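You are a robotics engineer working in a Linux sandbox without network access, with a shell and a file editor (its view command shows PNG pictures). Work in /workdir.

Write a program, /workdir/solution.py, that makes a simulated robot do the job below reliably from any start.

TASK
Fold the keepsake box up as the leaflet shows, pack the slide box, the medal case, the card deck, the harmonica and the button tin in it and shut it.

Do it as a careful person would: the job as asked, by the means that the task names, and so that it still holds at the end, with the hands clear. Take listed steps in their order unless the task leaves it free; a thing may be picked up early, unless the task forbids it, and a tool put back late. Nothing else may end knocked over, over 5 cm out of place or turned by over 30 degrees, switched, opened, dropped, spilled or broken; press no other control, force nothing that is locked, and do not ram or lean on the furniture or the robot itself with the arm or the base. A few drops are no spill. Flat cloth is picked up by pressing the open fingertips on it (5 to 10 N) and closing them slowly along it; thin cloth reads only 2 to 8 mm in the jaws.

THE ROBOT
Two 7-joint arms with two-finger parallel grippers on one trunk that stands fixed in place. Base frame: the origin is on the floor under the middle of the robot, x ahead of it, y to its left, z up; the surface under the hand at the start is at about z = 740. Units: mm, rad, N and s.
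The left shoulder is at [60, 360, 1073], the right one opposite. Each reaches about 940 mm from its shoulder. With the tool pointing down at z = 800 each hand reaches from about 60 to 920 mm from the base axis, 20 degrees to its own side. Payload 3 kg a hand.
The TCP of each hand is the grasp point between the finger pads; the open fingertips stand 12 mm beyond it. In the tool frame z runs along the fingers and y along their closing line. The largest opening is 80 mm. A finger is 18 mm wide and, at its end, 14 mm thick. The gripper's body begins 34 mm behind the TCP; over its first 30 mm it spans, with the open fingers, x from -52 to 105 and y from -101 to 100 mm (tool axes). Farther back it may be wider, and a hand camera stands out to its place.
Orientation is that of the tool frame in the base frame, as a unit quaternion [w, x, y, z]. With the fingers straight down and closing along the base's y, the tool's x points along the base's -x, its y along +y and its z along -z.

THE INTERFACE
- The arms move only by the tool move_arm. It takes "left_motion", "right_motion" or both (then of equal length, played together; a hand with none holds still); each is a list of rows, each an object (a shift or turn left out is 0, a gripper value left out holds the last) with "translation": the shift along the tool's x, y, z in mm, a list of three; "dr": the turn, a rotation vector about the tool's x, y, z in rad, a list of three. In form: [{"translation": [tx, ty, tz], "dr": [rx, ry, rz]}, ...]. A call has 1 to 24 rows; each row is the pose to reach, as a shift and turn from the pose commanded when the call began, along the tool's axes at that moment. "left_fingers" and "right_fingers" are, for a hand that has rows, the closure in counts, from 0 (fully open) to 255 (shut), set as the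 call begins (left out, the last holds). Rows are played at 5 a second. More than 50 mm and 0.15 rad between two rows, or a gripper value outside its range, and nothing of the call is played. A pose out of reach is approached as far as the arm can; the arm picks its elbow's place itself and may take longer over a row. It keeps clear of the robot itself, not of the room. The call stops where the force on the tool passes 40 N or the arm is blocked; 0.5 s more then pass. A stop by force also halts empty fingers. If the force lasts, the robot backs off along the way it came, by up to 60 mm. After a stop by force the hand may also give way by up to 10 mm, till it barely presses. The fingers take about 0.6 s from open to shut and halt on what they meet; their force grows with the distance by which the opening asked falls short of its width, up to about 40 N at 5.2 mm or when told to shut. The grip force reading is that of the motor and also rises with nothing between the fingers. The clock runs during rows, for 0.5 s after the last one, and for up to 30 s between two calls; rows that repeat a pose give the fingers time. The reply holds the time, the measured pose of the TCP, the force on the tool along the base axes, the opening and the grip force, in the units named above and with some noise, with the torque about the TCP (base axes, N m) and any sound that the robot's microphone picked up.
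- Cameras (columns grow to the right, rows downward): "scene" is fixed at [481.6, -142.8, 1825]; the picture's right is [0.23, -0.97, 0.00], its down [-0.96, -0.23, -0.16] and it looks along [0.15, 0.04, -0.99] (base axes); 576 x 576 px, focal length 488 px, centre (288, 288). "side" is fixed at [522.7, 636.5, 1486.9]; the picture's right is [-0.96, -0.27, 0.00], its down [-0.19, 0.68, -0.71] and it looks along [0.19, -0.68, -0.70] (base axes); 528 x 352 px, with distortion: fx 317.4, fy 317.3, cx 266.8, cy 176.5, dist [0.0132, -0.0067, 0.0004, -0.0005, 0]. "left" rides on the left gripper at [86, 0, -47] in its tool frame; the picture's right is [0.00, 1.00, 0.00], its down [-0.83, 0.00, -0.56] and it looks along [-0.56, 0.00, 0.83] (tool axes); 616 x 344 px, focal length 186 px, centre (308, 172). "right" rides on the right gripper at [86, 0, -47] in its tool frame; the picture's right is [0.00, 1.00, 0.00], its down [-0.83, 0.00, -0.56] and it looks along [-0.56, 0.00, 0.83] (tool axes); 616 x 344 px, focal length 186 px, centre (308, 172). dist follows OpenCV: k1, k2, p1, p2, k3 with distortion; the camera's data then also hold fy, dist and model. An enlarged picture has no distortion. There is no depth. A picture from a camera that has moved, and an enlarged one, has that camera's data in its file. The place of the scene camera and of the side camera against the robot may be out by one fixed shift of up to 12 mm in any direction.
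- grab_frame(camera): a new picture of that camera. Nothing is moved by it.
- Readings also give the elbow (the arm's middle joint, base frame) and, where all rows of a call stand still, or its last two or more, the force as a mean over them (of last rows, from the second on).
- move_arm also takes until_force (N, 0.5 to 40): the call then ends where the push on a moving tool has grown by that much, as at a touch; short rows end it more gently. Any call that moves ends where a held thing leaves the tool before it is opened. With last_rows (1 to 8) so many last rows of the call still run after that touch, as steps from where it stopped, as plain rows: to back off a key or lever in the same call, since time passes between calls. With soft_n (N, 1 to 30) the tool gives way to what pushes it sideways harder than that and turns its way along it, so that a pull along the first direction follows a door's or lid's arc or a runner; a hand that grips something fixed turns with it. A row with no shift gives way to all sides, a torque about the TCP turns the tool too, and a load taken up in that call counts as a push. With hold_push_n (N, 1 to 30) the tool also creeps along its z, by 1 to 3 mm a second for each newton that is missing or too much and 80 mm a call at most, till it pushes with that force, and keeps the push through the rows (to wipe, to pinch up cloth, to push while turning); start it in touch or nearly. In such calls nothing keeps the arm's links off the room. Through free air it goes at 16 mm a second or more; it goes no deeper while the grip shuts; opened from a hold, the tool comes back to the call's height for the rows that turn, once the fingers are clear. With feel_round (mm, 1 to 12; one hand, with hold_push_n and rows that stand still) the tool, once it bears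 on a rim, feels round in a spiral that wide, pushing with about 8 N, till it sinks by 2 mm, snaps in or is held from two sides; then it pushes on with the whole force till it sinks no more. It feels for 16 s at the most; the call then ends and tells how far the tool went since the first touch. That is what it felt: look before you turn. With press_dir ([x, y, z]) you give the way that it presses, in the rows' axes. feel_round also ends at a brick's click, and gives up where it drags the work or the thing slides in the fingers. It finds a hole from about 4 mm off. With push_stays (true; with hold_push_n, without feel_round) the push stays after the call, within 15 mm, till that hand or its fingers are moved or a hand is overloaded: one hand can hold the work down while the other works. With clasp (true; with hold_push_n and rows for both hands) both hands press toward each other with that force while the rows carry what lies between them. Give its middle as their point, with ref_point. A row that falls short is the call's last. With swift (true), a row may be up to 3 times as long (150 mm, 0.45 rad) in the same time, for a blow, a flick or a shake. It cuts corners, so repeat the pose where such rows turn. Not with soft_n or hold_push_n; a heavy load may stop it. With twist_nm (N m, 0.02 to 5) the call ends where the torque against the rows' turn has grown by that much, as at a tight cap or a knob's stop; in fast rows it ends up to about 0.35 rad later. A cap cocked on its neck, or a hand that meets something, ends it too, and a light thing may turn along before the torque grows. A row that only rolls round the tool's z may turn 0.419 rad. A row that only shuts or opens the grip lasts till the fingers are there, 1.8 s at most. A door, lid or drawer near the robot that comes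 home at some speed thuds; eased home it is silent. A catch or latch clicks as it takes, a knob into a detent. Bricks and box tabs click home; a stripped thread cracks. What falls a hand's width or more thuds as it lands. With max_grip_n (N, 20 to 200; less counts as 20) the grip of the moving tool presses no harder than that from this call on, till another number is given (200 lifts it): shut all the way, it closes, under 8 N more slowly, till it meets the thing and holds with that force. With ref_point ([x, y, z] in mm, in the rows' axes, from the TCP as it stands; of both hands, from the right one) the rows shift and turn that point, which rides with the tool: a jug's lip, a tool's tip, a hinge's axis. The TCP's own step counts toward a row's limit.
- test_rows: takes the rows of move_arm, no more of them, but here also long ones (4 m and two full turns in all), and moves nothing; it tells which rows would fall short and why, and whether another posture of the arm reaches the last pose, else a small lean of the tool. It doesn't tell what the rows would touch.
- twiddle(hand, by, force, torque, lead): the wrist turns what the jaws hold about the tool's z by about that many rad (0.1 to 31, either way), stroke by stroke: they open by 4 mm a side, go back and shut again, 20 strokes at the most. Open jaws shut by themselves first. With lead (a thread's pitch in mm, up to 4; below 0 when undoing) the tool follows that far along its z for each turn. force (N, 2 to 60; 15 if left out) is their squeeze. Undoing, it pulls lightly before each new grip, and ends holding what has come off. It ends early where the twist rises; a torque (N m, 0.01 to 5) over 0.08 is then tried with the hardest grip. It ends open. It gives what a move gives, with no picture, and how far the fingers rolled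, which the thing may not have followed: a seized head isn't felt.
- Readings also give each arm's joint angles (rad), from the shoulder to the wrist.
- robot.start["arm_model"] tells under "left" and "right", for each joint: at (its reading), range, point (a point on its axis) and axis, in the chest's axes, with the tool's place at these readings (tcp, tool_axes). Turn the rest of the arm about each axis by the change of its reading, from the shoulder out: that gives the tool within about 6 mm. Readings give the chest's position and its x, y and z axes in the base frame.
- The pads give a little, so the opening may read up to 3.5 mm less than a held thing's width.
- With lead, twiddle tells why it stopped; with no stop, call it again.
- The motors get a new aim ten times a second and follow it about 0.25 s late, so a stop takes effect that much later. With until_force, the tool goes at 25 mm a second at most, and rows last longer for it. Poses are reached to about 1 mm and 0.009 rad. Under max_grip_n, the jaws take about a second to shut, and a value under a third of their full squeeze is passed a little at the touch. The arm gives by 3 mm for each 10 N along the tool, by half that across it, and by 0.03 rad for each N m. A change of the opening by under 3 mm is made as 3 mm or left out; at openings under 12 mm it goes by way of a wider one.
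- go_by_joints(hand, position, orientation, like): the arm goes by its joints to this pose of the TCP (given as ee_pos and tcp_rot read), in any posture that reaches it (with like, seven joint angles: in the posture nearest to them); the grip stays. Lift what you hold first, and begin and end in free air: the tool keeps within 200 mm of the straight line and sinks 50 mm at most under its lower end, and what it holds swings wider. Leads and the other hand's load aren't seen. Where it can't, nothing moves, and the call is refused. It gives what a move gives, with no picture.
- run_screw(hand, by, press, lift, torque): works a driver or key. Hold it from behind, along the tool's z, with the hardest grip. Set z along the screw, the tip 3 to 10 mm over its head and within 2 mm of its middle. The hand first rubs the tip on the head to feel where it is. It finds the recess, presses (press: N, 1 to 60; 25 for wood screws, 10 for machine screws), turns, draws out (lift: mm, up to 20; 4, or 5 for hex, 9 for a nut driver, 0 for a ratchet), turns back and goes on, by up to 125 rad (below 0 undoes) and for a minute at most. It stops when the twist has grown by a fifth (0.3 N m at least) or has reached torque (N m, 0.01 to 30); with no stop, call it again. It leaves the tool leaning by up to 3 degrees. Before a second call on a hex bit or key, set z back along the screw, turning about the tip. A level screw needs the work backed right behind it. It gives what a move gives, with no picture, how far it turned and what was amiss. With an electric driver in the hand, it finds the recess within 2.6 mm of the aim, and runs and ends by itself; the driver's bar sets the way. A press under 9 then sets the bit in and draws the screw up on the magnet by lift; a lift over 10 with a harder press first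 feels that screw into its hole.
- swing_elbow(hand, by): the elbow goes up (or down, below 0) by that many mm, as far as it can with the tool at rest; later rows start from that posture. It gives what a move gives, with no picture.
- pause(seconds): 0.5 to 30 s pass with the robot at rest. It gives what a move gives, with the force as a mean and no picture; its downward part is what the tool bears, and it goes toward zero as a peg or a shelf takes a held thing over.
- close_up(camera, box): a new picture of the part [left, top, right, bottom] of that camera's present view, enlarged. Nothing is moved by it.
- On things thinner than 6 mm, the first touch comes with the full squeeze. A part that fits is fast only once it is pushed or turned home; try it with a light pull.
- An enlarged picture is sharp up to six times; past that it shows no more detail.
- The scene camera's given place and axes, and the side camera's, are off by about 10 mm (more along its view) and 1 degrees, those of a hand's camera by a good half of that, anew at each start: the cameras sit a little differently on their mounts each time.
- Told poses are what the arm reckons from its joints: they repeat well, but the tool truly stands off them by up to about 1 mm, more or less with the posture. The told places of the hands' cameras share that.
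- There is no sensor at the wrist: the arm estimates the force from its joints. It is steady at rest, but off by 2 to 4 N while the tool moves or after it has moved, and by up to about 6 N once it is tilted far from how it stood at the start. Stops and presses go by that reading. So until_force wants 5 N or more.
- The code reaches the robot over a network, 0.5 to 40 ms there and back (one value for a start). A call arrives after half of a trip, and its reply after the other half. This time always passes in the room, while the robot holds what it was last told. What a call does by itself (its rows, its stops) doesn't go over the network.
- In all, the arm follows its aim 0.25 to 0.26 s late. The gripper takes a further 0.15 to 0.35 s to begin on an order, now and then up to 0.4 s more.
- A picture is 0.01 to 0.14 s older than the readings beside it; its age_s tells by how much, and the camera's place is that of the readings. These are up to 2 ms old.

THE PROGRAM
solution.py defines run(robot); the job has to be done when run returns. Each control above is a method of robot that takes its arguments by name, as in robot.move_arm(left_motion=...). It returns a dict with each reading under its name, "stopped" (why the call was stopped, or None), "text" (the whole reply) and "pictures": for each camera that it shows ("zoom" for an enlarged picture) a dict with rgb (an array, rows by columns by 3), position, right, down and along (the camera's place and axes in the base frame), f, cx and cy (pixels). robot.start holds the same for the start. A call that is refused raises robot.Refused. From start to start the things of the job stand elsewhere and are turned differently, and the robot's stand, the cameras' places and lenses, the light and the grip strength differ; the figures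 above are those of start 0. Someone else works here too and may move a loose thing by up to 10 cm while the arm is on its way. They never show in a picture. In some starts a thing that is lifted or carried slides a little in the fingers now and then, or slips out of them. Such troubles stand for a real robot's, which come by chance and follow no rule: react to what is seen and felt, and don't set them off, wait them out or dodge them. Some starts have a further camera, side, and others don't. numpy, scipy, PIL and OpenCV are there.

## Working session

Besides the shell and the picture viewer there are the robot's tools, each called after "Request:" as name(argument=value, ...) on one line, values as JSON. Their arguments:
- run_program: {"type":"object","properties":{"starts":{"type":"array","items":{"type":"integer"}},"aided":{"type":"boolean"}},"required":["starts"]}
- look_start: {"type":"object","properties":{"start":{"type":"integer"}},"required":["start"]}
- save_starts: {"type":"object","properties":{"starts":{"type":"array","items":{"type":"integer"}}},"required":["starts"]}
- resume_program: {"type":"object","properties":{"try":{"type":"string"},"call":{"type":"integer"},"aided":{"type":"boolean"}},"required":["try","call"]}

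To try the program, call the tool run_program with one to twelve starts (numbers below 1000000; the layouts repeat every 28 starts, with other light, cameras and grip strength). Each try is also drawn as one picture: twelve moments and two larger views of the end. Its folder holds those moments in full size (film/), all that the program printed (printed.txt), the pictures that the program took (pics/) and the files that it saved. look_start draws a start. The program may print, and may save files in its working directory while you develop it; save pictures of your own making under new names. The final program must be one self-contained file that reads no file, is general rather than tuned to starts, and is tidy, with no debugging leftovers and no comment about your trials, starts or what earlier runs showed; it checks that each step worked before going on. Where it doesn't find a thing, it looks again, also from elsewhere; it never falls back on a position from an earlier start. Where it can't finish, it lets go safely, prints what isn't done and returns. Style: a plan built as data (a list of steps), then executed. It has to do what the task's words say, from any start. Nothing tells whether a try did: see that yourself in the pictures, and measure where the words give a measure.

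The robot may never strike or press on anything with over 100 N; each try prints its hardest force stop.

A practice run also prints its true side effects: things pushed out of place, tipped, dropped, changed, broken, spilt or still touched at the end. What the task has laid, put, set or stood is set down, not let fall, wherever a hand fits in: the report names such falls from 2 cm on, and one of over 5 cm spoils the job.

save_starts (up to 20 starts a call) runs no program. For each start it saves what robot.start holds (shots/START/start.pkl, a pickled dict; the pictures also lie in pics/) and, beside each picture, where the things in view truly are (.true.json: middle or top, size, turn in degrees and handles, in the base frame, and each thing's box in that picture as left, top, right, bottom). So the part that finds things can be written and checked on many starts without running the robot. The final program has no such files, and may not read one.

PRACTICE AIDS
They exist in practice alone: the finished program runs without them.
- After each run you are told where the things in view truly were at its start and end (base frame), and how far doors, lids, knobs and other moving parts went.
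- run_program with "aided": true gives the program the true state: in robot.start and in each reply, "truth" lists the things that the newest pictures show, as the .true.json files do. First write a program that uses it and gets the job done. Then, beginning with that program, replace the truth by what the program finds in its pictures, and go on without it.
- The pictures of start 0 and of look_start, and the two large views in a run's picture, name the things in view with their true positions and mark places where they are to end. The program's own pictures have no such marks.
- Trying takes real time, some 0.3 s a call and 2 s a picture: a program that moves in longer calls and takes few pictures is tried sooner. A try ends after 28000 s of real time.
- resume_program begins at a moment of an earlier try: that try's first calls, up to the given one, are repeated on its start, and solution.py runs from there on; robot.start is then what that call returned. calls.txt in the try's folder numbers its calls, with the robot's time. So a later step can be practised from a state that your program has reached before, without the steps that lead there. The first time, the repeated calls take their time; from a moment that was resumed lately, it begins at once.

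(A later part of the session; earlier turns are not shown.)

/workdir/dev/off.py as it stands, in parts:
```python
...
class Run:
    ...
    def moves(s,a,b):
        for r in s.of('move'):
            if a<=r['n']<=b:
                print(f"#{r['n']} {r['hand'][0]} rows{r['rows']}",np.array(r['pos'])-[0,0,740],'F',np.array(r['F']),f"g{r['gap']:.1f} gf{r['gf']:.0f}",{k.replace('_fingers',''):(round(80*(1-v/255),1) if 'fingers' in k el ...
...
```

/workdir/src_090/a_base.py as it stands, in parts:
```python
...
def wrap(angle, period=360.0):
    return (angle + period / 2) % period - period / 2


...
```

```bash
cd /workdir/dev && python3 -c "
from off import *
Run('090_start0').moves(300,312)
print()
Run('090_start1').moves(790,814)
"; grep -n "" ../runs/090_start0/calls.txt | sed -n 303,312p | cut -c1-400
```

```text
#300 r rows2 [687.3 -38.  130.1] F [-0.6 -1.  -0.6] g80.0 gf0 {} T 584 -32 -2 NS=69 FS=69 
#301 r rows0 [ 349.7 -410.   229.4] F [ 0.1  0.4 -0.2] g80.0 gf0 {'joints': 1} T 584 -32 -2  
#302 l rows13 [592.2 197.4 128.5] F [ 0.7 -1.4  1.6] g0.0 gf28 {'left': 0.0} T 584 -32 -2 NS=69 FS=69 
#305 l rows4 [592.7 201.4  19.2] F [ 0.5 -1.   1.1] g0.0 gf29 {} T 584 -32 -2 NS=69 FS=69 
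#306 l rows1 [592.7 201.6  17.1] F [-0.2 -0.9  4.2] g0.0 gf29 {} T 584 -32 -2 NS=69 FS=69 
#307 l rows1 [592.6 201.6  17. ] F [ 0.6 -2.6  9.6] g0.0 gf29 {} T 584 -32 -2 NS=69 FS=69 
#308 l rows1 [592.6 201.6  16.9] F [-0.7 -2.1 18.8] g0.0 gf29 {} T 584 -32 -2 NS=69 FS=69 
#309 l rows1 [593.6 200.3  17. ] F [ 0.9 -1.1  5. ] g0.0 gf0 {} T 473 -21 -30 FL=1 NS=68 NW=1 FS=68 FWg=1 STOP
#310 r rows4 [ 349.9 -409.6  229.5] F [-2.  -0.3  0.5] g80.0 gf0 {'max_grip_n': 200, 'right': 80.0} T 473 -21 -30 FL=1 NS=68 NW=1 FS=68 FWg=1 
#311 l rows3 [593.1 201.1 128.2] F [ 0.8 -0.9  0.9] g0.0 gf0 {} T 473 -21 -30 FL=1 NS=68 NW=1 FS=68 FWg=1 
#312 l rows0 [349.7 410.3 229.9] F [ 0.4 -1.2  1.1] g0.0 gf0 {'joints': 1} T 473 -21 -30 FL=1 NW=1 

#790 l rows1 [695.9 209.5  93.7] F [ 0.4 -0.1  1.7] g79.5 gf0 {'left': 80.0} T 628 -30 1 NS=90 nbe=87 FS=91 fbe=87 FWg=98 
#793 l rows5 [529.8 207.4  83.7] F [0.5 0.3 2. ] g79.5 gf0 {'left': 80.0} T 628 -30 1 NS=90 nbe=87 FS=91 fbe=87 FWg=98 
#796 l rows3 [516.1 207.4  18.3] F [1.4 1.1 1.4] g79.5 gf0 {'left': 80.0} T 628 -30 1 NS=90 nbe=87 FS=91 fbe=87 FWg=98 
#797 l rows2 [516.9 207.4  14.1] F [-0.3  1.   6.1] g79.2 gf0 {} T 628 -30 1 NS=90 nbe=87 FS=91 fbe=87 FWg=98 
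#798 l rows4 [520.2 206.8  14.4] F [ 1.4 -1.1  5. ] g72.5 gf0 {'left': 72.5} T 496 -54 -33 NS=90 nbe=87 NW=1 FS=91 fbe=86 FWg=97 
#799 l rows2 [520.6 207.   13.9] F [-2.7 -0.8 12.7] g71.9 gf0 {} T 496 -54 -33 NS=90 nbe=87 NW=1 FS=91 fbe=86 FWg=97 
#800 l rows2 [520.5 207.   13.5] F [-3.   0.3 19.4] g71.9 gf0 {} T 496 -54 -33 NS=90 nbe=87 NW=1 FS=91 fbe=86 FWg=97 
#801 l rows2 [520.7 206.8  12.8] F [-5.9  0.8 26.3] g71.3 gf0 {} T 496 -54 -33 NS=90 nbe=87 NW=1 FS=91 fbe=86 FWg=97 
#802 l rows3 [521.7 206.9  12.8] F [-1.2  1.1 25.7] g68.4 gf1 {'left': 68.1} T 496 -54 -33 NS=90 nbe=87 NW=1 FS=91 fbe=86 FWg=97 
#803 l rows3 [522.9 206.9  15.2] F [-4.6  2.3 26.9] g67.6 gf0 {} T 496 -54 -33 NS=90 nbe=87 NW=1 FS=91 fbe=86 FWg=97 
#804 l rows3 [523.9 206.8  15.2] F [ 0.4  0.8 24.9] g62.9 gf3 {'left': 61.8} T 496 -54 -33 NS=90 nbe=87 NW=1 FS=91 fbe=86 FWg=97 
#805 l rows3 [525.7 207.   16.7] F [-3.3  1.9 28. ] g60.6 gf0 {} T 496 -54 -33 NS=90 nbe=87 FS=91 fbe=86 FWg=97 
#806 l rows3 [522.8 206.8  17. ] F [-3.7 -0.8 24.3] g67.3 gf0 {'left': 68.7} T 496 -54 -33 NS=90 nbe=87 FS=91 fbe=86 FWg=97 
#807 l rows3 [520.2 206.7  17.5] F [-0.1  2.2 21. ] g75.1 gf0 {'left': 75.3} T 497 -54 -33 NS=90 nbe=87 FS=91 fbe=86 FWg=97 
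#808 l rows3 [518.1 206.8  17.4] F [ 1.4  1.5 18.7] g80.0 gf0 {'left': 80.0} T 497 -54 -33 NS=90 nbe=87 FS=91 fbe=86 FWg=97 
#809 l rows1 [515.1 207.4  19.8] F [ 0.5 -0.8  3.4] g80.0 gf0 {} T 495 -54 -33 NS=90 nbe=87 FS=91 fbe=86 FWg=97 
#810 l rows2 [515.5 207.7  74.3] F [-1.  -0.2  0.9] g80.0 gf0 {'left': 80.0} T 461 -36 -60 tilt60 BW=-3 LID=-3 NS=90 nbe=87 FS=91 fbe=86 FWg=97 
#811 l rows1 [516.2 208.   80. ] F [-0.2  0.2  0.5] g80.0 gf0 {} T 481 -91 177 tilt50  
#812 l rows5 [695.9 210.8  93.5] F [-0.8 -0.6  1.7] g80.0 gf0 {'left': 80.0} T 594 -119 -170  
303:303 359.9 s pause
304:304 359.9 s grab_frame
305:305 361.3 s move_arm
306:306 362.0 s move_arm
307:307 362.7 s move_arm
308:308 363.4 s move_arm
309:309 364.1 s move_arm
310:310 365.4 s move_arm
311:311 366.5 s move_arm
312:312 369.3 s go_by_joints
```

```bash
cd /workdir/dev && cat > jumps.py <<'E'
from off import *
import re
for d in sorted(glob.glob('/workdir/runs/0[89]*_start*')):
    if not os.path.exists(d+'/rec.pkl'): continue
    rs=[]
    with open(d+'/rec.pkl','rb') as f:
        while True:
            try: rs.append(pickle.load(f))
            except EOFError: break
    prev=None; lastpos={}
    for r in rs:
        if r['kind']!='move': continue
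        m=re.match(r'T (\S+) (\S+) (\S+)',r['truth'])
        p=np.array([float(x) for x in m.groups()])
        if prev is not None and np.isfinite(p).all() and np.isfinite(prev[0]).all():
            dd=np.linalg.norm(p[:2]-prev[0][:2]); da=abs(wrap(p[2]-prev[0][2]))
            if (dd>25 or da>8) and r['gap']!=None and not (r['gf']>10 and 1<r['gap']<12) and da<150:
                print(os.path.basename(d),r['n'],r['hand'],np.array(r['pos']),'g',r['gap'],prev[0],'->',p,'STOP' if r['stopped'] else '')
        prev=(p,r)
    last={}
    for r in rs:
        if r['kind']!='view': continue
        for n,p in r['things'].items():
            if np.isfinite(p).all():
                if n in last and 12<np.linalg.norm(p[:2]-last[n][1][:2])<115 and not len(r['load']):
                    print('     ',os.path.basename(d),n,last[n][0],r['n'],last[n][1],p,round(np.linalg.norm(p[:2]-last[n][1][:2])))
                last[n]=(r['n'],p)
E
python3 jumps.py | grep -v "^      " ; python3 jumps.py | grep "^      " | grep -E "088|090" | head -70
```

```text
080_start0 83 left [612.4 226.8 755. ] g 79.2 [ 678. -171.   12.] -> [653. -69.   7.] 
080_start0 100 left [611.6 226.7 755.2] g 79.2 [652. -68.   7.] -> [640. -31.   6.] 
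082_start12 731 left [350.3 409.7 969. ] g 27.0 [594. -48.  -1.] -> [ 371. -346.   20.] 
082_start12 735 right [346.  260.4 866.3] g 0.0 [ 371. -346.   20.] -> [ 363. -344.   10.] 
087_start8 255 right [674.2 -31.7 770. ] g 36.7 [592. -32.  -2.] -> [560. -25.  -5.] STOP
088_start12 1145 left [657.4 298.4 922. ] g 79.7 [ 630. -242.    0.] -> [ 630. -273.   -3.] STOP
088_start12 1147 left [350.1 409.5 970.2] g 79.6 [ 630. -273.   -3.] -> [ 514. -366.    0.] 
088_start7 1318 left [653.  -91.9 783.9] g 0.0 [ 628. -228.    6.] -> [ 618. -251.   -3.] 
088_start7 1337 right [ 619.2 -303.6  837.9] g 0.0 [ 618. -241.   -1.] -> [ 716. -231.    2.] 
088_start7 1350 right [ 720.3 -272.2  837.4] g 0.0 [ 717. -226.    2.] -> [ 811. -185.    5.] 
090_start0 309 left [593.6 200.3 757. ] g 0.0 [584. -32.  -2.] -> [473. -21. -30.] STOP
090_start1 798 left [520.2 206.8 754.4] g 72.5 [628. -30.   1.] -> [496. -54. -33.] 
090_start1 810 left [515.5 207.7 814.3] g 80.0 [495. -54. -33.] -> [461. -36. -60.] 
090_start1 811 left [516.2 208.  820. ] g 80.0 [461. -36. -60.] -> [481. -91. 177.] 
090_start1 812 left [695.9 210.8 833.5] g 80.0 [481. -91. 177.] -> [ 594. -119. -170.] 
      085_start10 button tin 1090 1101 [ 883. -291. -138.] [ 803. -296. -138.] 80
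      088_start0 medal case 56 66 [ 750.  326. -110.] [ 800.  395. -180.] 85
      088_start10 medal case 935 944 [811. 419. -10.] [813. 346.  -8.] 73
      088_start10 button tin 1033 1045 [ 883. -291. -138.] [ 803. -298. -138.] 80
      088_start12 harmonica 56 65 [511. 193. -77.] [525. 125. -78.] 69
      088_start12 button tin 1080 1091 [907. 398. -85.] [806. 393. -85.] 101
      088_start12 medal case 1125 1137 [ 665. -162.   90.] [ 666. -180.   90.] 18
      088_start12 harmonica 1125 1137 [ 588. -135.   -0.] [ 589. -154.   -0.] 19
      088_start12 slide box 1125 1137 [ 660. -244.  -90.] [ 661. -262.  -90.] 18
      088_start12 card deck 1125 1137 [ 583. -241. -179.] [ 584. -259. -179.] 18
      088_start12 button tin 1125 1137 [ 580. -181. -175.] [ 580. -200. -175.] 19
      088_start13 harmonica 1025 1036 [ 857. -293.  -40.] [ 803. -299.  -40.] 54
      088_start13 slide box 1058 1067 [644. 477.  56.] [674. 416.  58.] 68
      088_start28 medal case 56 66 [ 750.  326. -110.] [801. 396. 180.] 87
      088_start28 harmonica 1002 1011 [ 729. -497.   48.] [ 764. -548.   40.] 62
      088_start28 button tin 1078 1090 [ 844. -459.   35.] [ 798. -453.   35.] 46
      088_start36 slide box 1045 1055 [ 917.  392. -144.] [ 806.  388. -144.] 111
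      088_start36 medal case 1129 1141 [ 662. -161.   91.] [ 662. -175.   91.] 14
      088_start36 harmonica 1129 1141 [ 585. -137.    0.] [ 585. -150.    0.] 13
      088_start36 slide box 1129 1141 [ 657. -245.   91.] [ 657. -258.   91.] 13
      088_start36 card deck 1129 1141 [ 581. -242. -179.] [ 581. -255. -179.] 13
      088_start36 button tin 1129 1141 [ 578. -180. -121.] [ 578. -193. -121.] 13
      088_start36 harmonica 1150 1162 [ 578. -153.    3.] [ 578. -166.    3.] 13
      088_start36 slide box 1150 1162 [ 654. -257.   93.] [ 655. -269.   94.] 12
      088_start36 button tin 1150 1162 [ 572. -196. -119.] [ 573. -208. -119.] 12
      088_start5 medal case 56 66 [684. 371. -71.] [683. 456.   0.] 85
      088_start5 harmonica 1076 1086 [ 858. -383.   59.] [ 808. -381.   59.] 50
      088_start7 slide box 56 65 [607. 364. 142.] [646. 441. 139.] 86
      088_start7 slide box 68 78 [646. 441. 139.] [ 650.  471. -180.] 30
      088_start7 medal case 1126 1135 [ 882.  461. -152.] [ 801.  450. -152.] 82
      088_start7 button tin 1259 1270 [ 903. -253.   36.] [ 799. -267.   36.] 105
      088_start7 medal case 1302 1314 [ 663. -163.   90.] [ 664. -176.   90.] 13
      088_start7 harmonica 1302 1314 [ 587. -137.   -1.] [ 588. -152.    0.] 15
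      088_start7 slide box 1302 1314 [ 658. -243.   90.] [ 660. -256.   90.] 13
      088_start7 card deck 1302 1314 [ 581. -242.   -1.] [ 583. -255.   -1.] 13
      088_start7 button tin 1302 1314 [ 580. -182.  126.] [ 582. -196.  126.] 14
      088_start7 medal case 1314 1333 [ 664. -176.   90.] [ 669. -225.   75.] 49
      088_start7 harmonica 1314 1333 [ 588. -152.    0.] [ 581. -188.   24.] 37
      088_start7 slide box 1314 1333 [ 660. -256.   90.] [ 650. -296.   76.] 41
      088_start7 card deck 1314 1333 [ 583. -255.   -1.] [ 576. -282.   -5.] 28
      088_start7 button tin 1314 1333 [ 582. -196.  126.] [ 580. -230.  123.] 34
      088_start7 medal case 1336 1346 [ 669. -225.   75.] [ 764. -209.   76.] 96
      088_start7 harmonica 1336 1346 [ 581. -188.   24.] [ 674. -175.   28.] 94
      088_start7 slide box 1336 1346 [ 650. -296.   76.] [ 746. -280.   78.] 97
      088_start7 card deck 1336 1346 [ 576. -282.   -5.] [ 671. -269.   -2.] 96
      088_start7 button tin 1336 1346 [ 580. -230.  123.] [ 675. -217.  124.] 96
      088_start7 medal case 1349 1356 [ 764. -209.   76.] [ 855. -163.   79.] 102
      088_start7 harmonica 1349 1356 [ 674. -175.   28.] [ 764. -132.   29.] 100
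      088_start7 slide box 1349 1356 [ 746. -280.   78.] [ 837. -235.   81.] 102
      088_start7 card deck 1349 1356 [ 671. -269.   -2.] [ 763. -227.   -1.] 101
      088_start7 button tin 1349 1356 [ 675. -217.  124.] [ 766. -174.  125.] 101
      088_start7 medal case 1359 1366 [ 855. -163.   79.] [ 859. -148.   81.] 16
      088_start7 harmonica 1359 1366 [ 764. -132.   29.] [ 778. -118.   30.] 20
      088_start7 slide box 1359 1366 [ 837. -235.   81.] [ 843. -220.   83.] 16
      088_start7 card deck 1359 1366 [ 763. -227.   -1.] [ 769. -215.    0.] 13
      088_start7 button tin 1359 1366 [ 766. -174.  125.] [ 775. -163.  118.] 14
      088_start9 slide box 69 79 [682. 366.  25.] [680. 470.   0.] 104
      088_start9 button tin 1044 1055 [ 855. -440.   39.] [ 805. -436.   39.] 50
      088_start9 harmonica 1087 1099 [ 586. -136.    0.] [ 585. -149.    0.] 13
      088_start9 card deck 1087 1099 [ 582. -241.    0.] [ 582. -254.    1.] 13
      088_start9 button tin 1087 1099 [ 580. -182.  130.] [ 579. -194.  130.] 12
      088_start9 medal case 1102 1121 [ 662. -176.  -90.] [ 672. -232. -104.] 57
      088_start9 harmonica 1102 1121 [ 585. -149.    0.] [ 584. -197.   23.] 48
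      088_start9 slide box 1102 1121 [ 656. -258.  -90.] [ 653. -303. -102.] 45
      088_start9 card deck 1102 1121 [ 582. -254.    1.] [ 580. -290.   -4.] 36
      088_start9 button tin 1102 1121 [ 579. -194.  130.] [ 584. -237.  130.] 43
      088_start9 slide box 1124 1134 [ 653. -303. -102.] [ 666. -298.  -99.] 14
      088_start9 card deck 1124 1134 [ 580. -290.   -4.] [ 592. -288.   -2.] 12
      088_start9 medal case 1134 1141 [ 682. -226. -101.] [ 690. -203. -100.] 24
      088_start9 harmonica 1134 1141 [ 594. -195.   25.] [ 602. -173.   27.] 23
```

View /workdir/runs/090_start1/film.png

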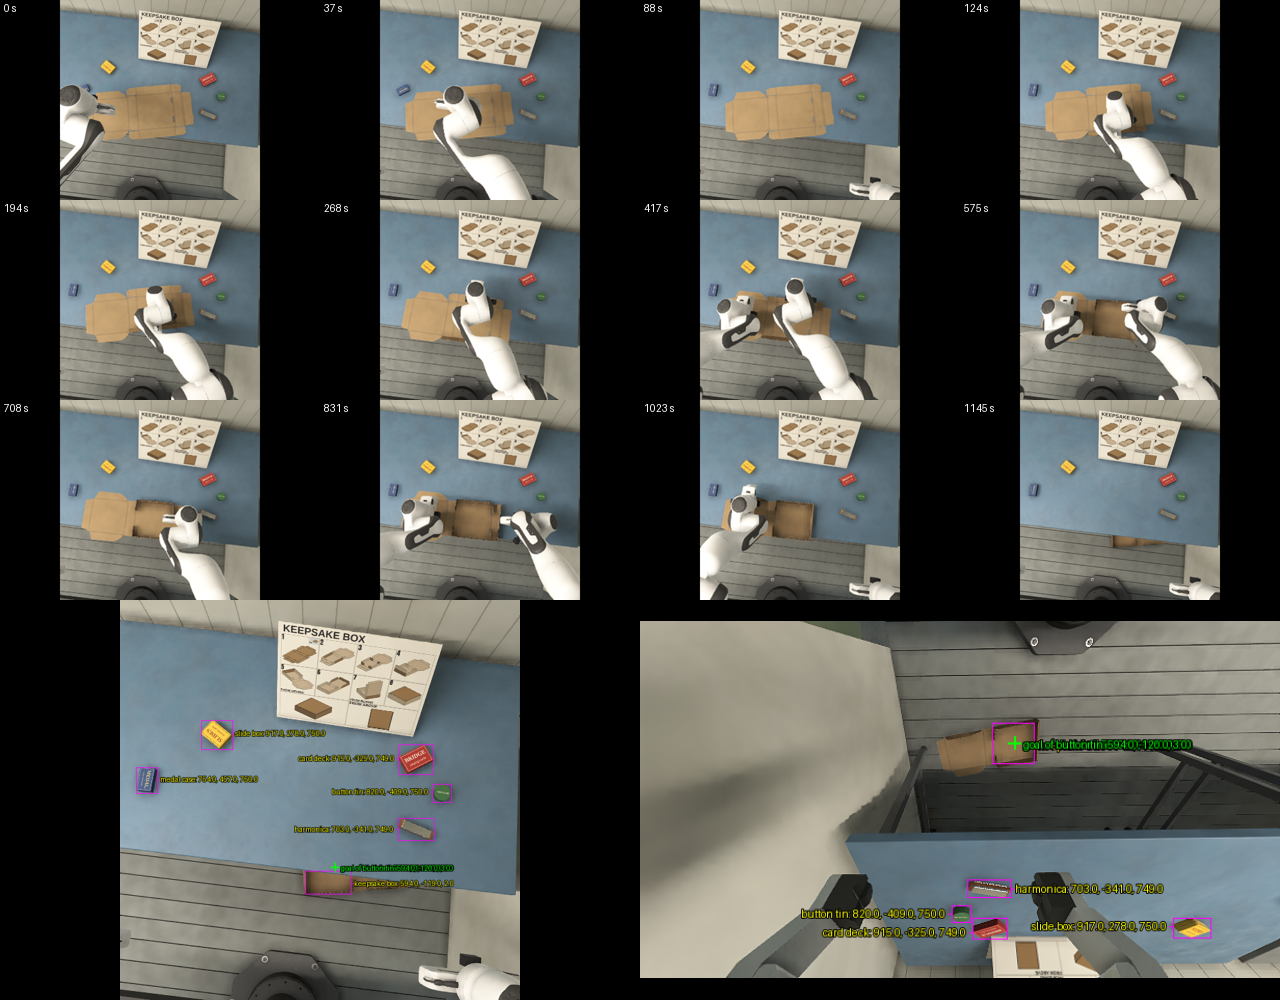

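```bash
cd /workdir && sed -n '150,230p' dev/wrap.py; cat dev/trace.py; grep -H -i "edge" runs/090_start*/log.txt runs/087_start8/log.txt | cut -c1-200
```

```text
def _sight_after(self, ctx, ok, name, views, allowed, floor=0.0):
    t = _true_thing(name)
    p = self.places.get(name, np.full(3, np.nan))
    _rec(kind='sight', views=[v.n for v in views], name=name, floor=floor, place=p, ok=ok, true=t, state=self.blank.state.copy(), before=ctx)
    _log('  sight', name, 'ok' if ok else 'FAILED', p, 'err', np.r_[p[:2] - t[:2], wrap(p[2] - t[2], 180)], _G.get('fits'))


def _sight_before(self, name, *a, **k):
    _G['fits'] = []
    return self.places.get(name)


_hook(Bench, 'sight', _sight_before, _sight_after)
_find = find_thing


def find_thing(*a, **k):
    r = _find(*a, **k)
    _G.setdefault('fits', []).append(round(r[1], 2))
    return r


def _clear(*a, **k):
    _G['shares'] = []


_hook(Bench, 'find_blank', _clear, lambda self, c, r: _log('  found', _G['shares'], _cmp(self.blank.state)))
_hook(Bench, 'tune_camera', _clear, lambda self, c, r, hand: _log('  tuned', hand, _G['shares'], _cmp(self.blank.state), 'mount', self.cameras[hand].mount.round(2).tolist(), 'cast', self.cameras[hand].cast.round(2).tolist(), 'gain', round(self.gain[hand], 2)))
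_hook(Bench, 'survey', None, lambda self, c, r: _log('  edge', self.edge, 'work', self.work.state[:3]))


def _trace(cls, name):
    def brief(a):
        return [np.round(x, 1).tolist() if isinstance(x, (np.ndarray, float)) else x for x in a if isinstance(x, (str, int, float, np.ndarray))]
    _hook(cls, name, lambda self, *a, **k: _log(' >', name, *brief(a)), lambda self, c, r, *a, **k: _log(' <', name, *brief([r]), _tstr()))


for _c, _names in TRACE(globals()):
    for _n in _names.split():
        _trace(_c, _n)


def _save(job, number):
    d = {k: v for k, v in job.__dict__.items() if k not in ('arms', 'cameras', 'blank', 'work')}
    _rec(kind='step', number=number, title=PLAN[number][0], job=d, blank=job.blank.state, work=job.work.state, cams={h: c.__dict__ for h, c in job.cameras.items()},
         arms={k: v for k, v in job.arms.__dict__.items() if k not in ('robot', 'reply')})


_carry = carry_out


def run(robot):
    saved = pickle.loads(base64.b64decode(RESUME)) if RESUME else None
    if saved:
        def _far(s):
            a = s['arms']
            return sum(np.linalg.norm(a['flip'] @ a['aim'][h][0] - robot.start[a['name'][h] + '_ee_pos']) for h in HANDS)
        saved = min(saved, key=_far)
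    proxy = _G['proxy'] = _Proxy(robot, saved['n'] if saved else 0)
    job = _G['job'] = Job(proxy)
    first = 0
    if saved:
        job.__dict__.update(saved['job']); job.arms.__dict__.update(saved['arms'])
        job.blank.state, job.work.state = saved['blank'], saved['work']
        for h in HANDS:
            job.cameras[h].__dict__.update(saved['cams'][h])
        titles = [s[0] for s in PLAN]
        first = titles.index(FROM or saved['title'])
    t0 = time.time()
    for number, (title, action, *arguments) in enumerate(PLAN):
        if number < first:
            continue
        _save(job, number)
        if UNTIL and title.startswith(UNTIL):
            print('until', title, f'call {proxy.n} t {proxy.t:.0f} real {time.time() - t0:.0f}'); return
        _log('STEP', number, title, f'(real {time.time() - t0:.0f})')
        try:
            _carry(job, getattr(Job, action.__name__), arguments)
        except (GiveUp, robot.Refused) as why:
def TRACE(g):
    return [(g['Pinch'], 'climb sweep'), (g['Bench'], 'hold_down seek look_again slide take lower put_down spare_place'), (g['Job'], 'press_over seat_tabs let_go')]
runs/090_start0/log.txt:#52 61s   edge 500.0 work [600. -30.   0.]
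runs/090_start1/log.txt:#52 63s   edge 545.0 work [630. -30.   0.]
runs/090_start2/log.txt:#58 68s   edge 450.0 work [600. -30.   0.]
runs/090_start3/log.txt:#52 61s   edge 500.0 work [600. -30.   0.]
runs/090_start4/log.txt:#52 60s   edge 450.0 work [600. -30.   0.]
runs/090_start40/log.txt:#52 62s   edge 450.0 work [600. -30.   0.]
runs/090_start6/log.txt:#52 61s   edge 450.0 work [600. -30.   0.]
runs/090_start7/log.txt:#52 64s   edge 450.0 work [600. -30.   0.]
runs/090_start8/log.txt:#52 60s   edge 500.0 work [600. -30.   0.]
runs/090_start9/log.txt:#52 63s   edge 500.0 work [600. -30.   0.]
runs/087_start8/log.txt:#52 61s   edge 500.0 work [600. -30.   0.]
```

```bash
cd /workdir/dev && python3 -c "
from off import *
Run('087_start8').moves(250,258)
print()
Run('088_start7').moves(1334,1338)
Run('088_start7').moves(1347,1351)
"
```

```text
#250 r rows3 [690.5 -32.2  22.5] F [ 5.9 -1.  12.1] g62.8 gf0 {'right': 64.0} T 591 -32 -2 NS=68 FS=51 
#251 r rows3 [687.1 -32.2  25. ] F [ 5.4 -1.3 12. ] g59.1 gf0 {'right': 60.2} T 591 -32 -2 NS=68 FS=61 
#252 r rows3 [683.6 -32.2  27.4] F [ 6.  -0.3 12.9] g55.5 gf0 {'right': 55.8} T 591 -32 -2 NS=67 FS=72 
#253 r rows3 [679.2 -32.1  28.8] F [ 6.3 -2.2 15.3] g49.7 gf0 {'right': 50.8} T 591 -32 -2 NS=67 FS=83 
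#254 r rows3 [675.  -32.   30.1] F [ 6.8 -2.1 17.3] g44.6 gf0 {'right': 45.8} T 592 -32 -2 NS=67 FS=94 
#255 r rows3 [674.2 -31.7  30. ] F [ 3.5 -1.   2. ] g36.7 gf0 {'right': 37.0} T 560 -25 -5 NS=67 FS=61 STOP
#256 r rows1 [674.5 -32.1  39.6] F [ 3.4 -1.1  0.1] g39.6 gf0 {} T 560 -25 -5 NS=67 FS=48 
#257 r rows2 [674.2 -32.   94.7] F [ 3.4 -0.5  0.7] g79.6 gf0 {'right': 80.0} T 560 -25 -5 NS=67 FS=48 
#258 r rows5 [520.1 -28.8  93.7] F [ 1.8 -0.2  0.3] g79.6 gf0 {'right': 80.0} T 560 -25 -5 NS=67 FS=48 

#1334 r rows1 [ 497.4 -331.6  182.3] F [-0.4  1.4  1.3] g80.1 gf0 {'right': 80.0} T 618 -241 -1 BW=58 LID=83 FL=57 nfe=90 nbe=164 NW=103 FS=89 fbe=166 FWg=100 
#1337 r rows5 [ 619.2 -303.6   97.9] F [ -3.2 -22.6  10.6] g0.0 gf34 {'right': 0.0} T 716 -231 2 WT=89 IW=90 BW=49 LID=111 FL=80 NS=89 nfe=90 nbe=171 NW=103 
#1338 r rows7 [ 621.  -307.6   78.1] F [-1.6 -1.4  4.7] g0.0 gf34 {'until_force': 14} T 717 -227 2 FW=89 WT=89 IW=90 BW=51 FL=71 NS=89 nfe=90 nbe=172 NW=109 STOP
#1347 r rows3 [ 601.5 -311.5  181.3] F [-0.7  1.1  1.6] g80.1 gf0 {'right': 80.0} T 717 -226 2 FW=89 WT=89 IW=90 LID=88 FL=58 NS=89 nfe=90 nbe=163 NW=104 
#1350 r rows5 [ 720.3 -272.2   97.4] F [-1.2  1.   1.8] g0.0 gf34 {'right': 0.0} T 811 -185 5 FW=89 WT=89 IW=90 LID=107 FL=58 NS=89 nfe=90 nbe=171 NW=103 
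#1351 r rows7 [ 719.9 -272.9   66.4] F [0.4 0.6 0.9] g0.0 gf34 {'until_force': 14} T 812 -180 3 FW=89 WT=89 IW=90 LID=113 FL=73 NS=89 nfe=90 nbe=172 NW=109 STOP
```

```bash
cd /workdir && python3 -c "import mujoco" 2>&1 | tail -1; cat dev/mock.py; sed -n 1,60p dev/kin.py; grep -H "  edge" runs/088_start*/log.txt | cut -c1-100
```

```text
"""dry run: python3 dev/mock.py START EDGE -> catches crashes, reach limits and arm-arm nearness"""
import sys; sys.path.insert(0,'/workdir/dev')
import kin,json,pickle,glob,numpy as np
G={}
exec(''.join(open(f).read() for f in sorted(glob.glob('/workdir/src/[a-z]_*.py'))),G); globals().update({k:v for k,v in G.items() if not k.startswith('__')})
def dry(start,edge):
    tr={t['name']:t for t in json.load(open(f'/workdir/shots/{start}/pics/000_scene.true.json'))['things']}
    S=pickle.load(open(f'/workdir/shots/{start}/start.pkl','rb'))
    W={'step':'','worst':{}}
    def note(kind,val,info):
        k=(W['step'],kind)
        if k not in W['worst'] or val>W['worst'][k][0]: W['worst'][k]=(val,info)
    class Robot:
        class Refused(Exception): pass
        def __init__(s):
            s.start=S; s.r={k:v for k,v in S.items() if k not in('pictures','arm_model')}; s.q={h:np.array(S[h+'_joint angles']) for h in HANDS}; s.n=0; s.t=0
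        def pause(s,seconds): s.t+=seconds; return dict(s.r)
        def go_by_joints(s,hand,position,orientation,like):
            s.q[hand]=np.array(like); s.r[hand+'_ee_pos']=np.array(position); s.r[hand+'_tcp_rot']=orientation; s.r[hand+'_joint angles']=s.q[hand]; s.t+=3; return dict(s.r)
        def move_arm(s,**k):
            h='left' if 'left_motion' in k else 'right'; rows=k[h+'_motion']; assert 1<=len(rows)<=24
            w,x,y,z=s.r[h+'_tcp_rot']; R=Rotation.from_quat([x,y,z,w]).as_matrix(); p=np.array(s.r[h+'_ee_pos']); last=(p,R)
            s.t+=len(rows)*.2+.5
            for row in rows:
                P=p+R@row['translation']; Q=R@Rotation.from_rotvec(row['dr']).as_matrix()
                if np.linalg.norm(P-last[0])>50 or Rotation.from_matrix(last[1].T@Q).magnitude()>.15: note('LONG ROW',1,(np.linalg.norm(P-last[0]),Rotation.from_matrix(last[1].T@Q).magnitude()))
                if np.linalg.norm(P-last[0])>2 or abs(last[1]-Q).max()>.02:
                    s.q[h],e,m=kin.ARM[h].ik(P,Q,s.q[h],it=16)
                    if e>3: s.q[h],e,m=kin.ARM[h].ik(P,Q,s.q[h],it=60)
                    if e>3: note('reach '+h,e,P.round().tolist())
                    c=kin.clearance(s.q['left'],s.q['right'])[0]
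                    if c<60: note('near',-c,P.round().tolist())
                last=P,Q
            s.r[h+'_joint angles']=s.q[h]; s.r[h+'_ee_pos']=P; x,y,z,w=Rotation.from_matrix(Q).as_quat(); s.r[h+'_tcp_rot']=[w,x,y,z]
            if h+'_fingers' in k: s.r[h+'_finger_gap']=W.get('width',0) if k.get('max_grip_n')==20 else 80*(1-k[h+'_fingers']/255)
            s.r['heard']='click, click' if W['step'].startswith('roll') else ''
            return dict(s.r)
    robot=Robot(); job=Job(robot); b=tr['keepsake box']; m=abs(b['yaw'])>90
    job.view=lambda hand:None
    job.measure=lambda views,spans=None:True
    job.sight=lambda *a,**k:True
    job.gain={h:3 for h in HANDS}; job.edge=edge
    job.blank.state[:3]=b['centre'][0],b['centre'][1],b['yaw']
    if m: job.arms.mirror(); job.blank.state[1:3]=-b['centre'][1],wrap(180-b['yaw'])
    job.places={n:np.array([*tr[n]['centre'][:2],tr[n]['yaw']])*([1,-1,-1] if m else 1) for n in THINGS}
    job.bare=(GRID[...,0]>edge)&(GRID[...,0]<960)&(abs(GRID[...,1])<620)&~((GRID[...,0]>edge+370)&(abs(GRID[...,1])<200))
    G['search_blank']=lambda views,state:(state,1); G['coarse_pose']=lambda v,s,*a:(s,1); G['fine_fit']=lambda v,s,*a:(s,1)
    class V:
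        def balance(s,st): pass
    job.view=lambda hand:V()
    def wrapm(cls,name,pre=None,post=None):
        f=ORIG.setdefault((cls,name),getattr(cls,name))
        def g(self,*a,**k):
            if pre: pre(self,*a,**k)
            r=f(self,*a,**k)
            if post: post(self,*a,**k)
            return r
        setattr(cls,name,g)
    def setang(v): job.blank[W['panel']]=v
    wrapm(Job,'raise_panel',lambda s,n,*a:W.update(panel=n))
    wrapm(Pinch,'climb',post=lambda s,*a:setang(job.blank[W['panel']]+18))
    wrapm(Pinch,'sweep',post=lambda s,g,*a:setang(min(g*SET,74 if job.blank[W['panel']]<45 and 'wing' not in W['panel'] else 99)))
    wrapm(Job,'press_over',post=lambda s,h,c,*a:job.blank.__setitem__('near side' if c.out[0]<0 else 'far side',93))
    wrapm(Job,'take',lambda s,h,n:W.update(width=THINGS[n].width-1),lambda s,h,n:print('   take',n,h,s.places[n].round()) if W['step'][:4]!='pack' else None)
    wrapm(Job,'drag',lambda s,k,h,t,l:W.update(width=t,t=t))
    wrapm(Job,'clear_way',post=lambda s:W.update(width=W.get('t',3)))
    for n in('raise_front','swing_lid'): wrapm(Job,n,lambda s,*a,**k:W.update(width=3))
    for title,action,*a in PLAN:
        W['step']=title
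        if title=='find the blank': continue
        if title=='find the keepsakes': job.choose_work_place(); continue
        try: carry_out(job,getattr(Job,action.__name__),a)
        except GiveUp as e: print('GIVEUP',title,e); break
    print(start,'edge',edge,'time',round(robot.t))
    for k,v in W['worst'].items(): print('  ',k,round(v[0]),v[1])
ORIG={}
for a in sys.argv[1:]:
    s,e=a.split(':'); dry(int(s),float(e))
import numpy as np,pickle
from scipy.spatial.transform import Rotation as Rot
np.set_printoptions(precision=2,suppress=True,linewidth=160)
def rz(a): return Rot.from_euler('z',a,degrees=True).as_matrix()
def rv(axis,a):
    axis=np.array(axis,float); return Rot.from_rotvec(axis/np.linalg.norm(axis)*np.radians(a)).as_matrix()
DOWN=np.diag([-1.,1.,-1.])
M=pickle.load(open('/workdir/shots/0/start.pkl','rb'))['arm_model']
def rod(a,t):
    K=np.array([[0,-a[2],a[1]],[a[2],0,-a[0]],[-a[1],a[0],0]]); return np.eye(3)+np.sin(t)*K+(1-np.cos(t))*K@K
class Arm:
    def __init__(s,h):
        m=M[h]; s.q0=np.array(m['at']); s.lim=np.array(m['range']); s.pt=np.array(m['point'])+[0,0,1073]; s.ax=np.array(m['axis']); s.ax/=np.linalg.norm(s.ax,axis=1)[:,None]
        s.tcp=np.array(m['tcp'])+[0,0,1073]; s.T=np.array(m['tool_axes']).T; s.h=h
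    def fk(s,q):
        R=np.eye(3);t=np.zeros(3);P=[];A=[]
        for i in range(7):
            P.append(R@s.pt[i]+t);A.append(R@s.ax[i])
            Ri=rod(s.ax[i],q[i]-s.q0[i]); t=t+R@(s.pt[i]-Ri@s.pt[i]); R=R@Ri
        return R@s.tcp+t,R@s.T,np.array(P),np.array(A)
    def ik(s,p,R,q,it=60,null=0.15):
        q=np.array(q,float); mid=s.lim.mean(1); half=(s.lim[:,1]-s.lim[:,0])/2
        for k in range(it):
            t,T,P,A=s.fk(q)
            e=np.r_[(p-t)/300,Rot.from_matrix(R@T.T).as_rotvec()]
            J=np.vstack([np.cross(A,t-P).T/300,A.T])
            Ji=J.T@np.linalg.inv(J@J.T+1e-3*np.eye(6))
            g=-((q-mid)/half)**5*(null if k<it-12 else 0)*3
            dq=Ji@e+(np.eye(7)-Ji@J)@g
            dq*=min(1,0.4/max(abs(dq).max(),1e-9))
            q=np.clip(q+dq,s.lim[:,0],s.lim[:,1])
        t,T,P,A=s.fk(q)
        err=np.linalg.norm(p-t)+300*Rot.from_matrix(R@T.T).magnitude()
        return q,err,np.minimum(q-s.lim[:,0],s.lim[:,1]-q)
    def spheres(s,q):
        t,T,P,A=s.fk(q); S=[]
        def cap(a,b,r):
            for u in np.linspace(0,1,max(2,int(np.linalg.norm(b-a)/30))): S.append(np.r_[a+(b-a)*u,r])
        cap(P[1],P[2],65);cap(P[3]-A[3]*50,P[3]+A[3]*50,65)
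        e=P[4]-A[4]*np.sign(A[4]@(P[4]-P[3]))*384
        cap(e,P[4],62); cap(P[5]-A[5]*70,P[5]+A[5]*70,55)
        cap(t-T[:,2]*260,t-T[:,2]*130,52)
        for z in (-55,-75): cap(t+T@[0,-75,z],t+T@[0,75,z],30)
        cap(t+T@[90,0,-50],t+T@[20,0,-95],20);cap(t+T@[-38,0,-55],t+T@[-38,0,-85],18)
        return np.array(S)
ARM={h:Arm(h) for h in ('left','right')}
def clearance(ql,qr):
    a=ARM['left'].spheres(ql);b=ARM['right'].spheres(qr)
    D=np.linalg.norm(a[:,None,:3]-b[None,:,:3],axis=2)-a[:,None,3]-b[None,:,3]
    i,j=np.unravel_index(D.argmin(),D.shape); return D.min(),a[i,:3],b[j,:3]
if __name__=='__main__':
    for h,q,p in (('left',[0.634, 0.73, 0.12, 1.51, -0.103, 0.906, 0.979],[591.4, -115.5, 875.8]),('right',[-0.159, 1.326, 0.935, 0.766, -0.929, 1.346, 0.248],[839.1, -197.5, 856.7])):
        print(ARM[h].fk(q)[0],p)
    print(clearance([0.634, 0.73, 0.12, 1.51, -0.103, 0.906, 0.979],[-0.159, 1.326, 0.935, 0.766, -0.929, 1.346, 0.248]))
    A=ARM['right']
    # min joint margin (deg) for right arm, tilt about y (outward +) and tilt about x (lean to the right +)
    for y in (-250,-100,50):
      for x in (470,620,780):
        print('pos',x,y)
        for tx in (0,25,45):
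runs/088_start0/log.txt:#52 63s   edge 500.0 work [600. -30.   0.]
runs/088_start10/log.txt:#52 61s   edge 450.0 work [600. -30.   0.]
runs/088_start11/log.txt:#52 60s   edge 500.0 work [600. -30.   0.]
runs/088_start12/log.txt:#52 62s   edge 450.0 work [600. -30.   0.]
runs/088_start13/log.txt:#52 60s   edge 500.0 work [600. -30.   0.]
runs/088_start28/log.txt:#52 65s   edge 500.0 work [600. -30.   0.]
runs/088_start36/log.txt:#52 61s   edge 500.0 work [600. -30.   0.]
runs/088_start5/log.txt:#52 62s   edge 450.0 work [600. -30.   0.]
runs/088_start7/log.txt:#52 61s   edge 450.0 work [600. -30.   0.]
runs/088_start9/log.txt:#52 62s   edge 500.0 work [600. -30.   0.]
```

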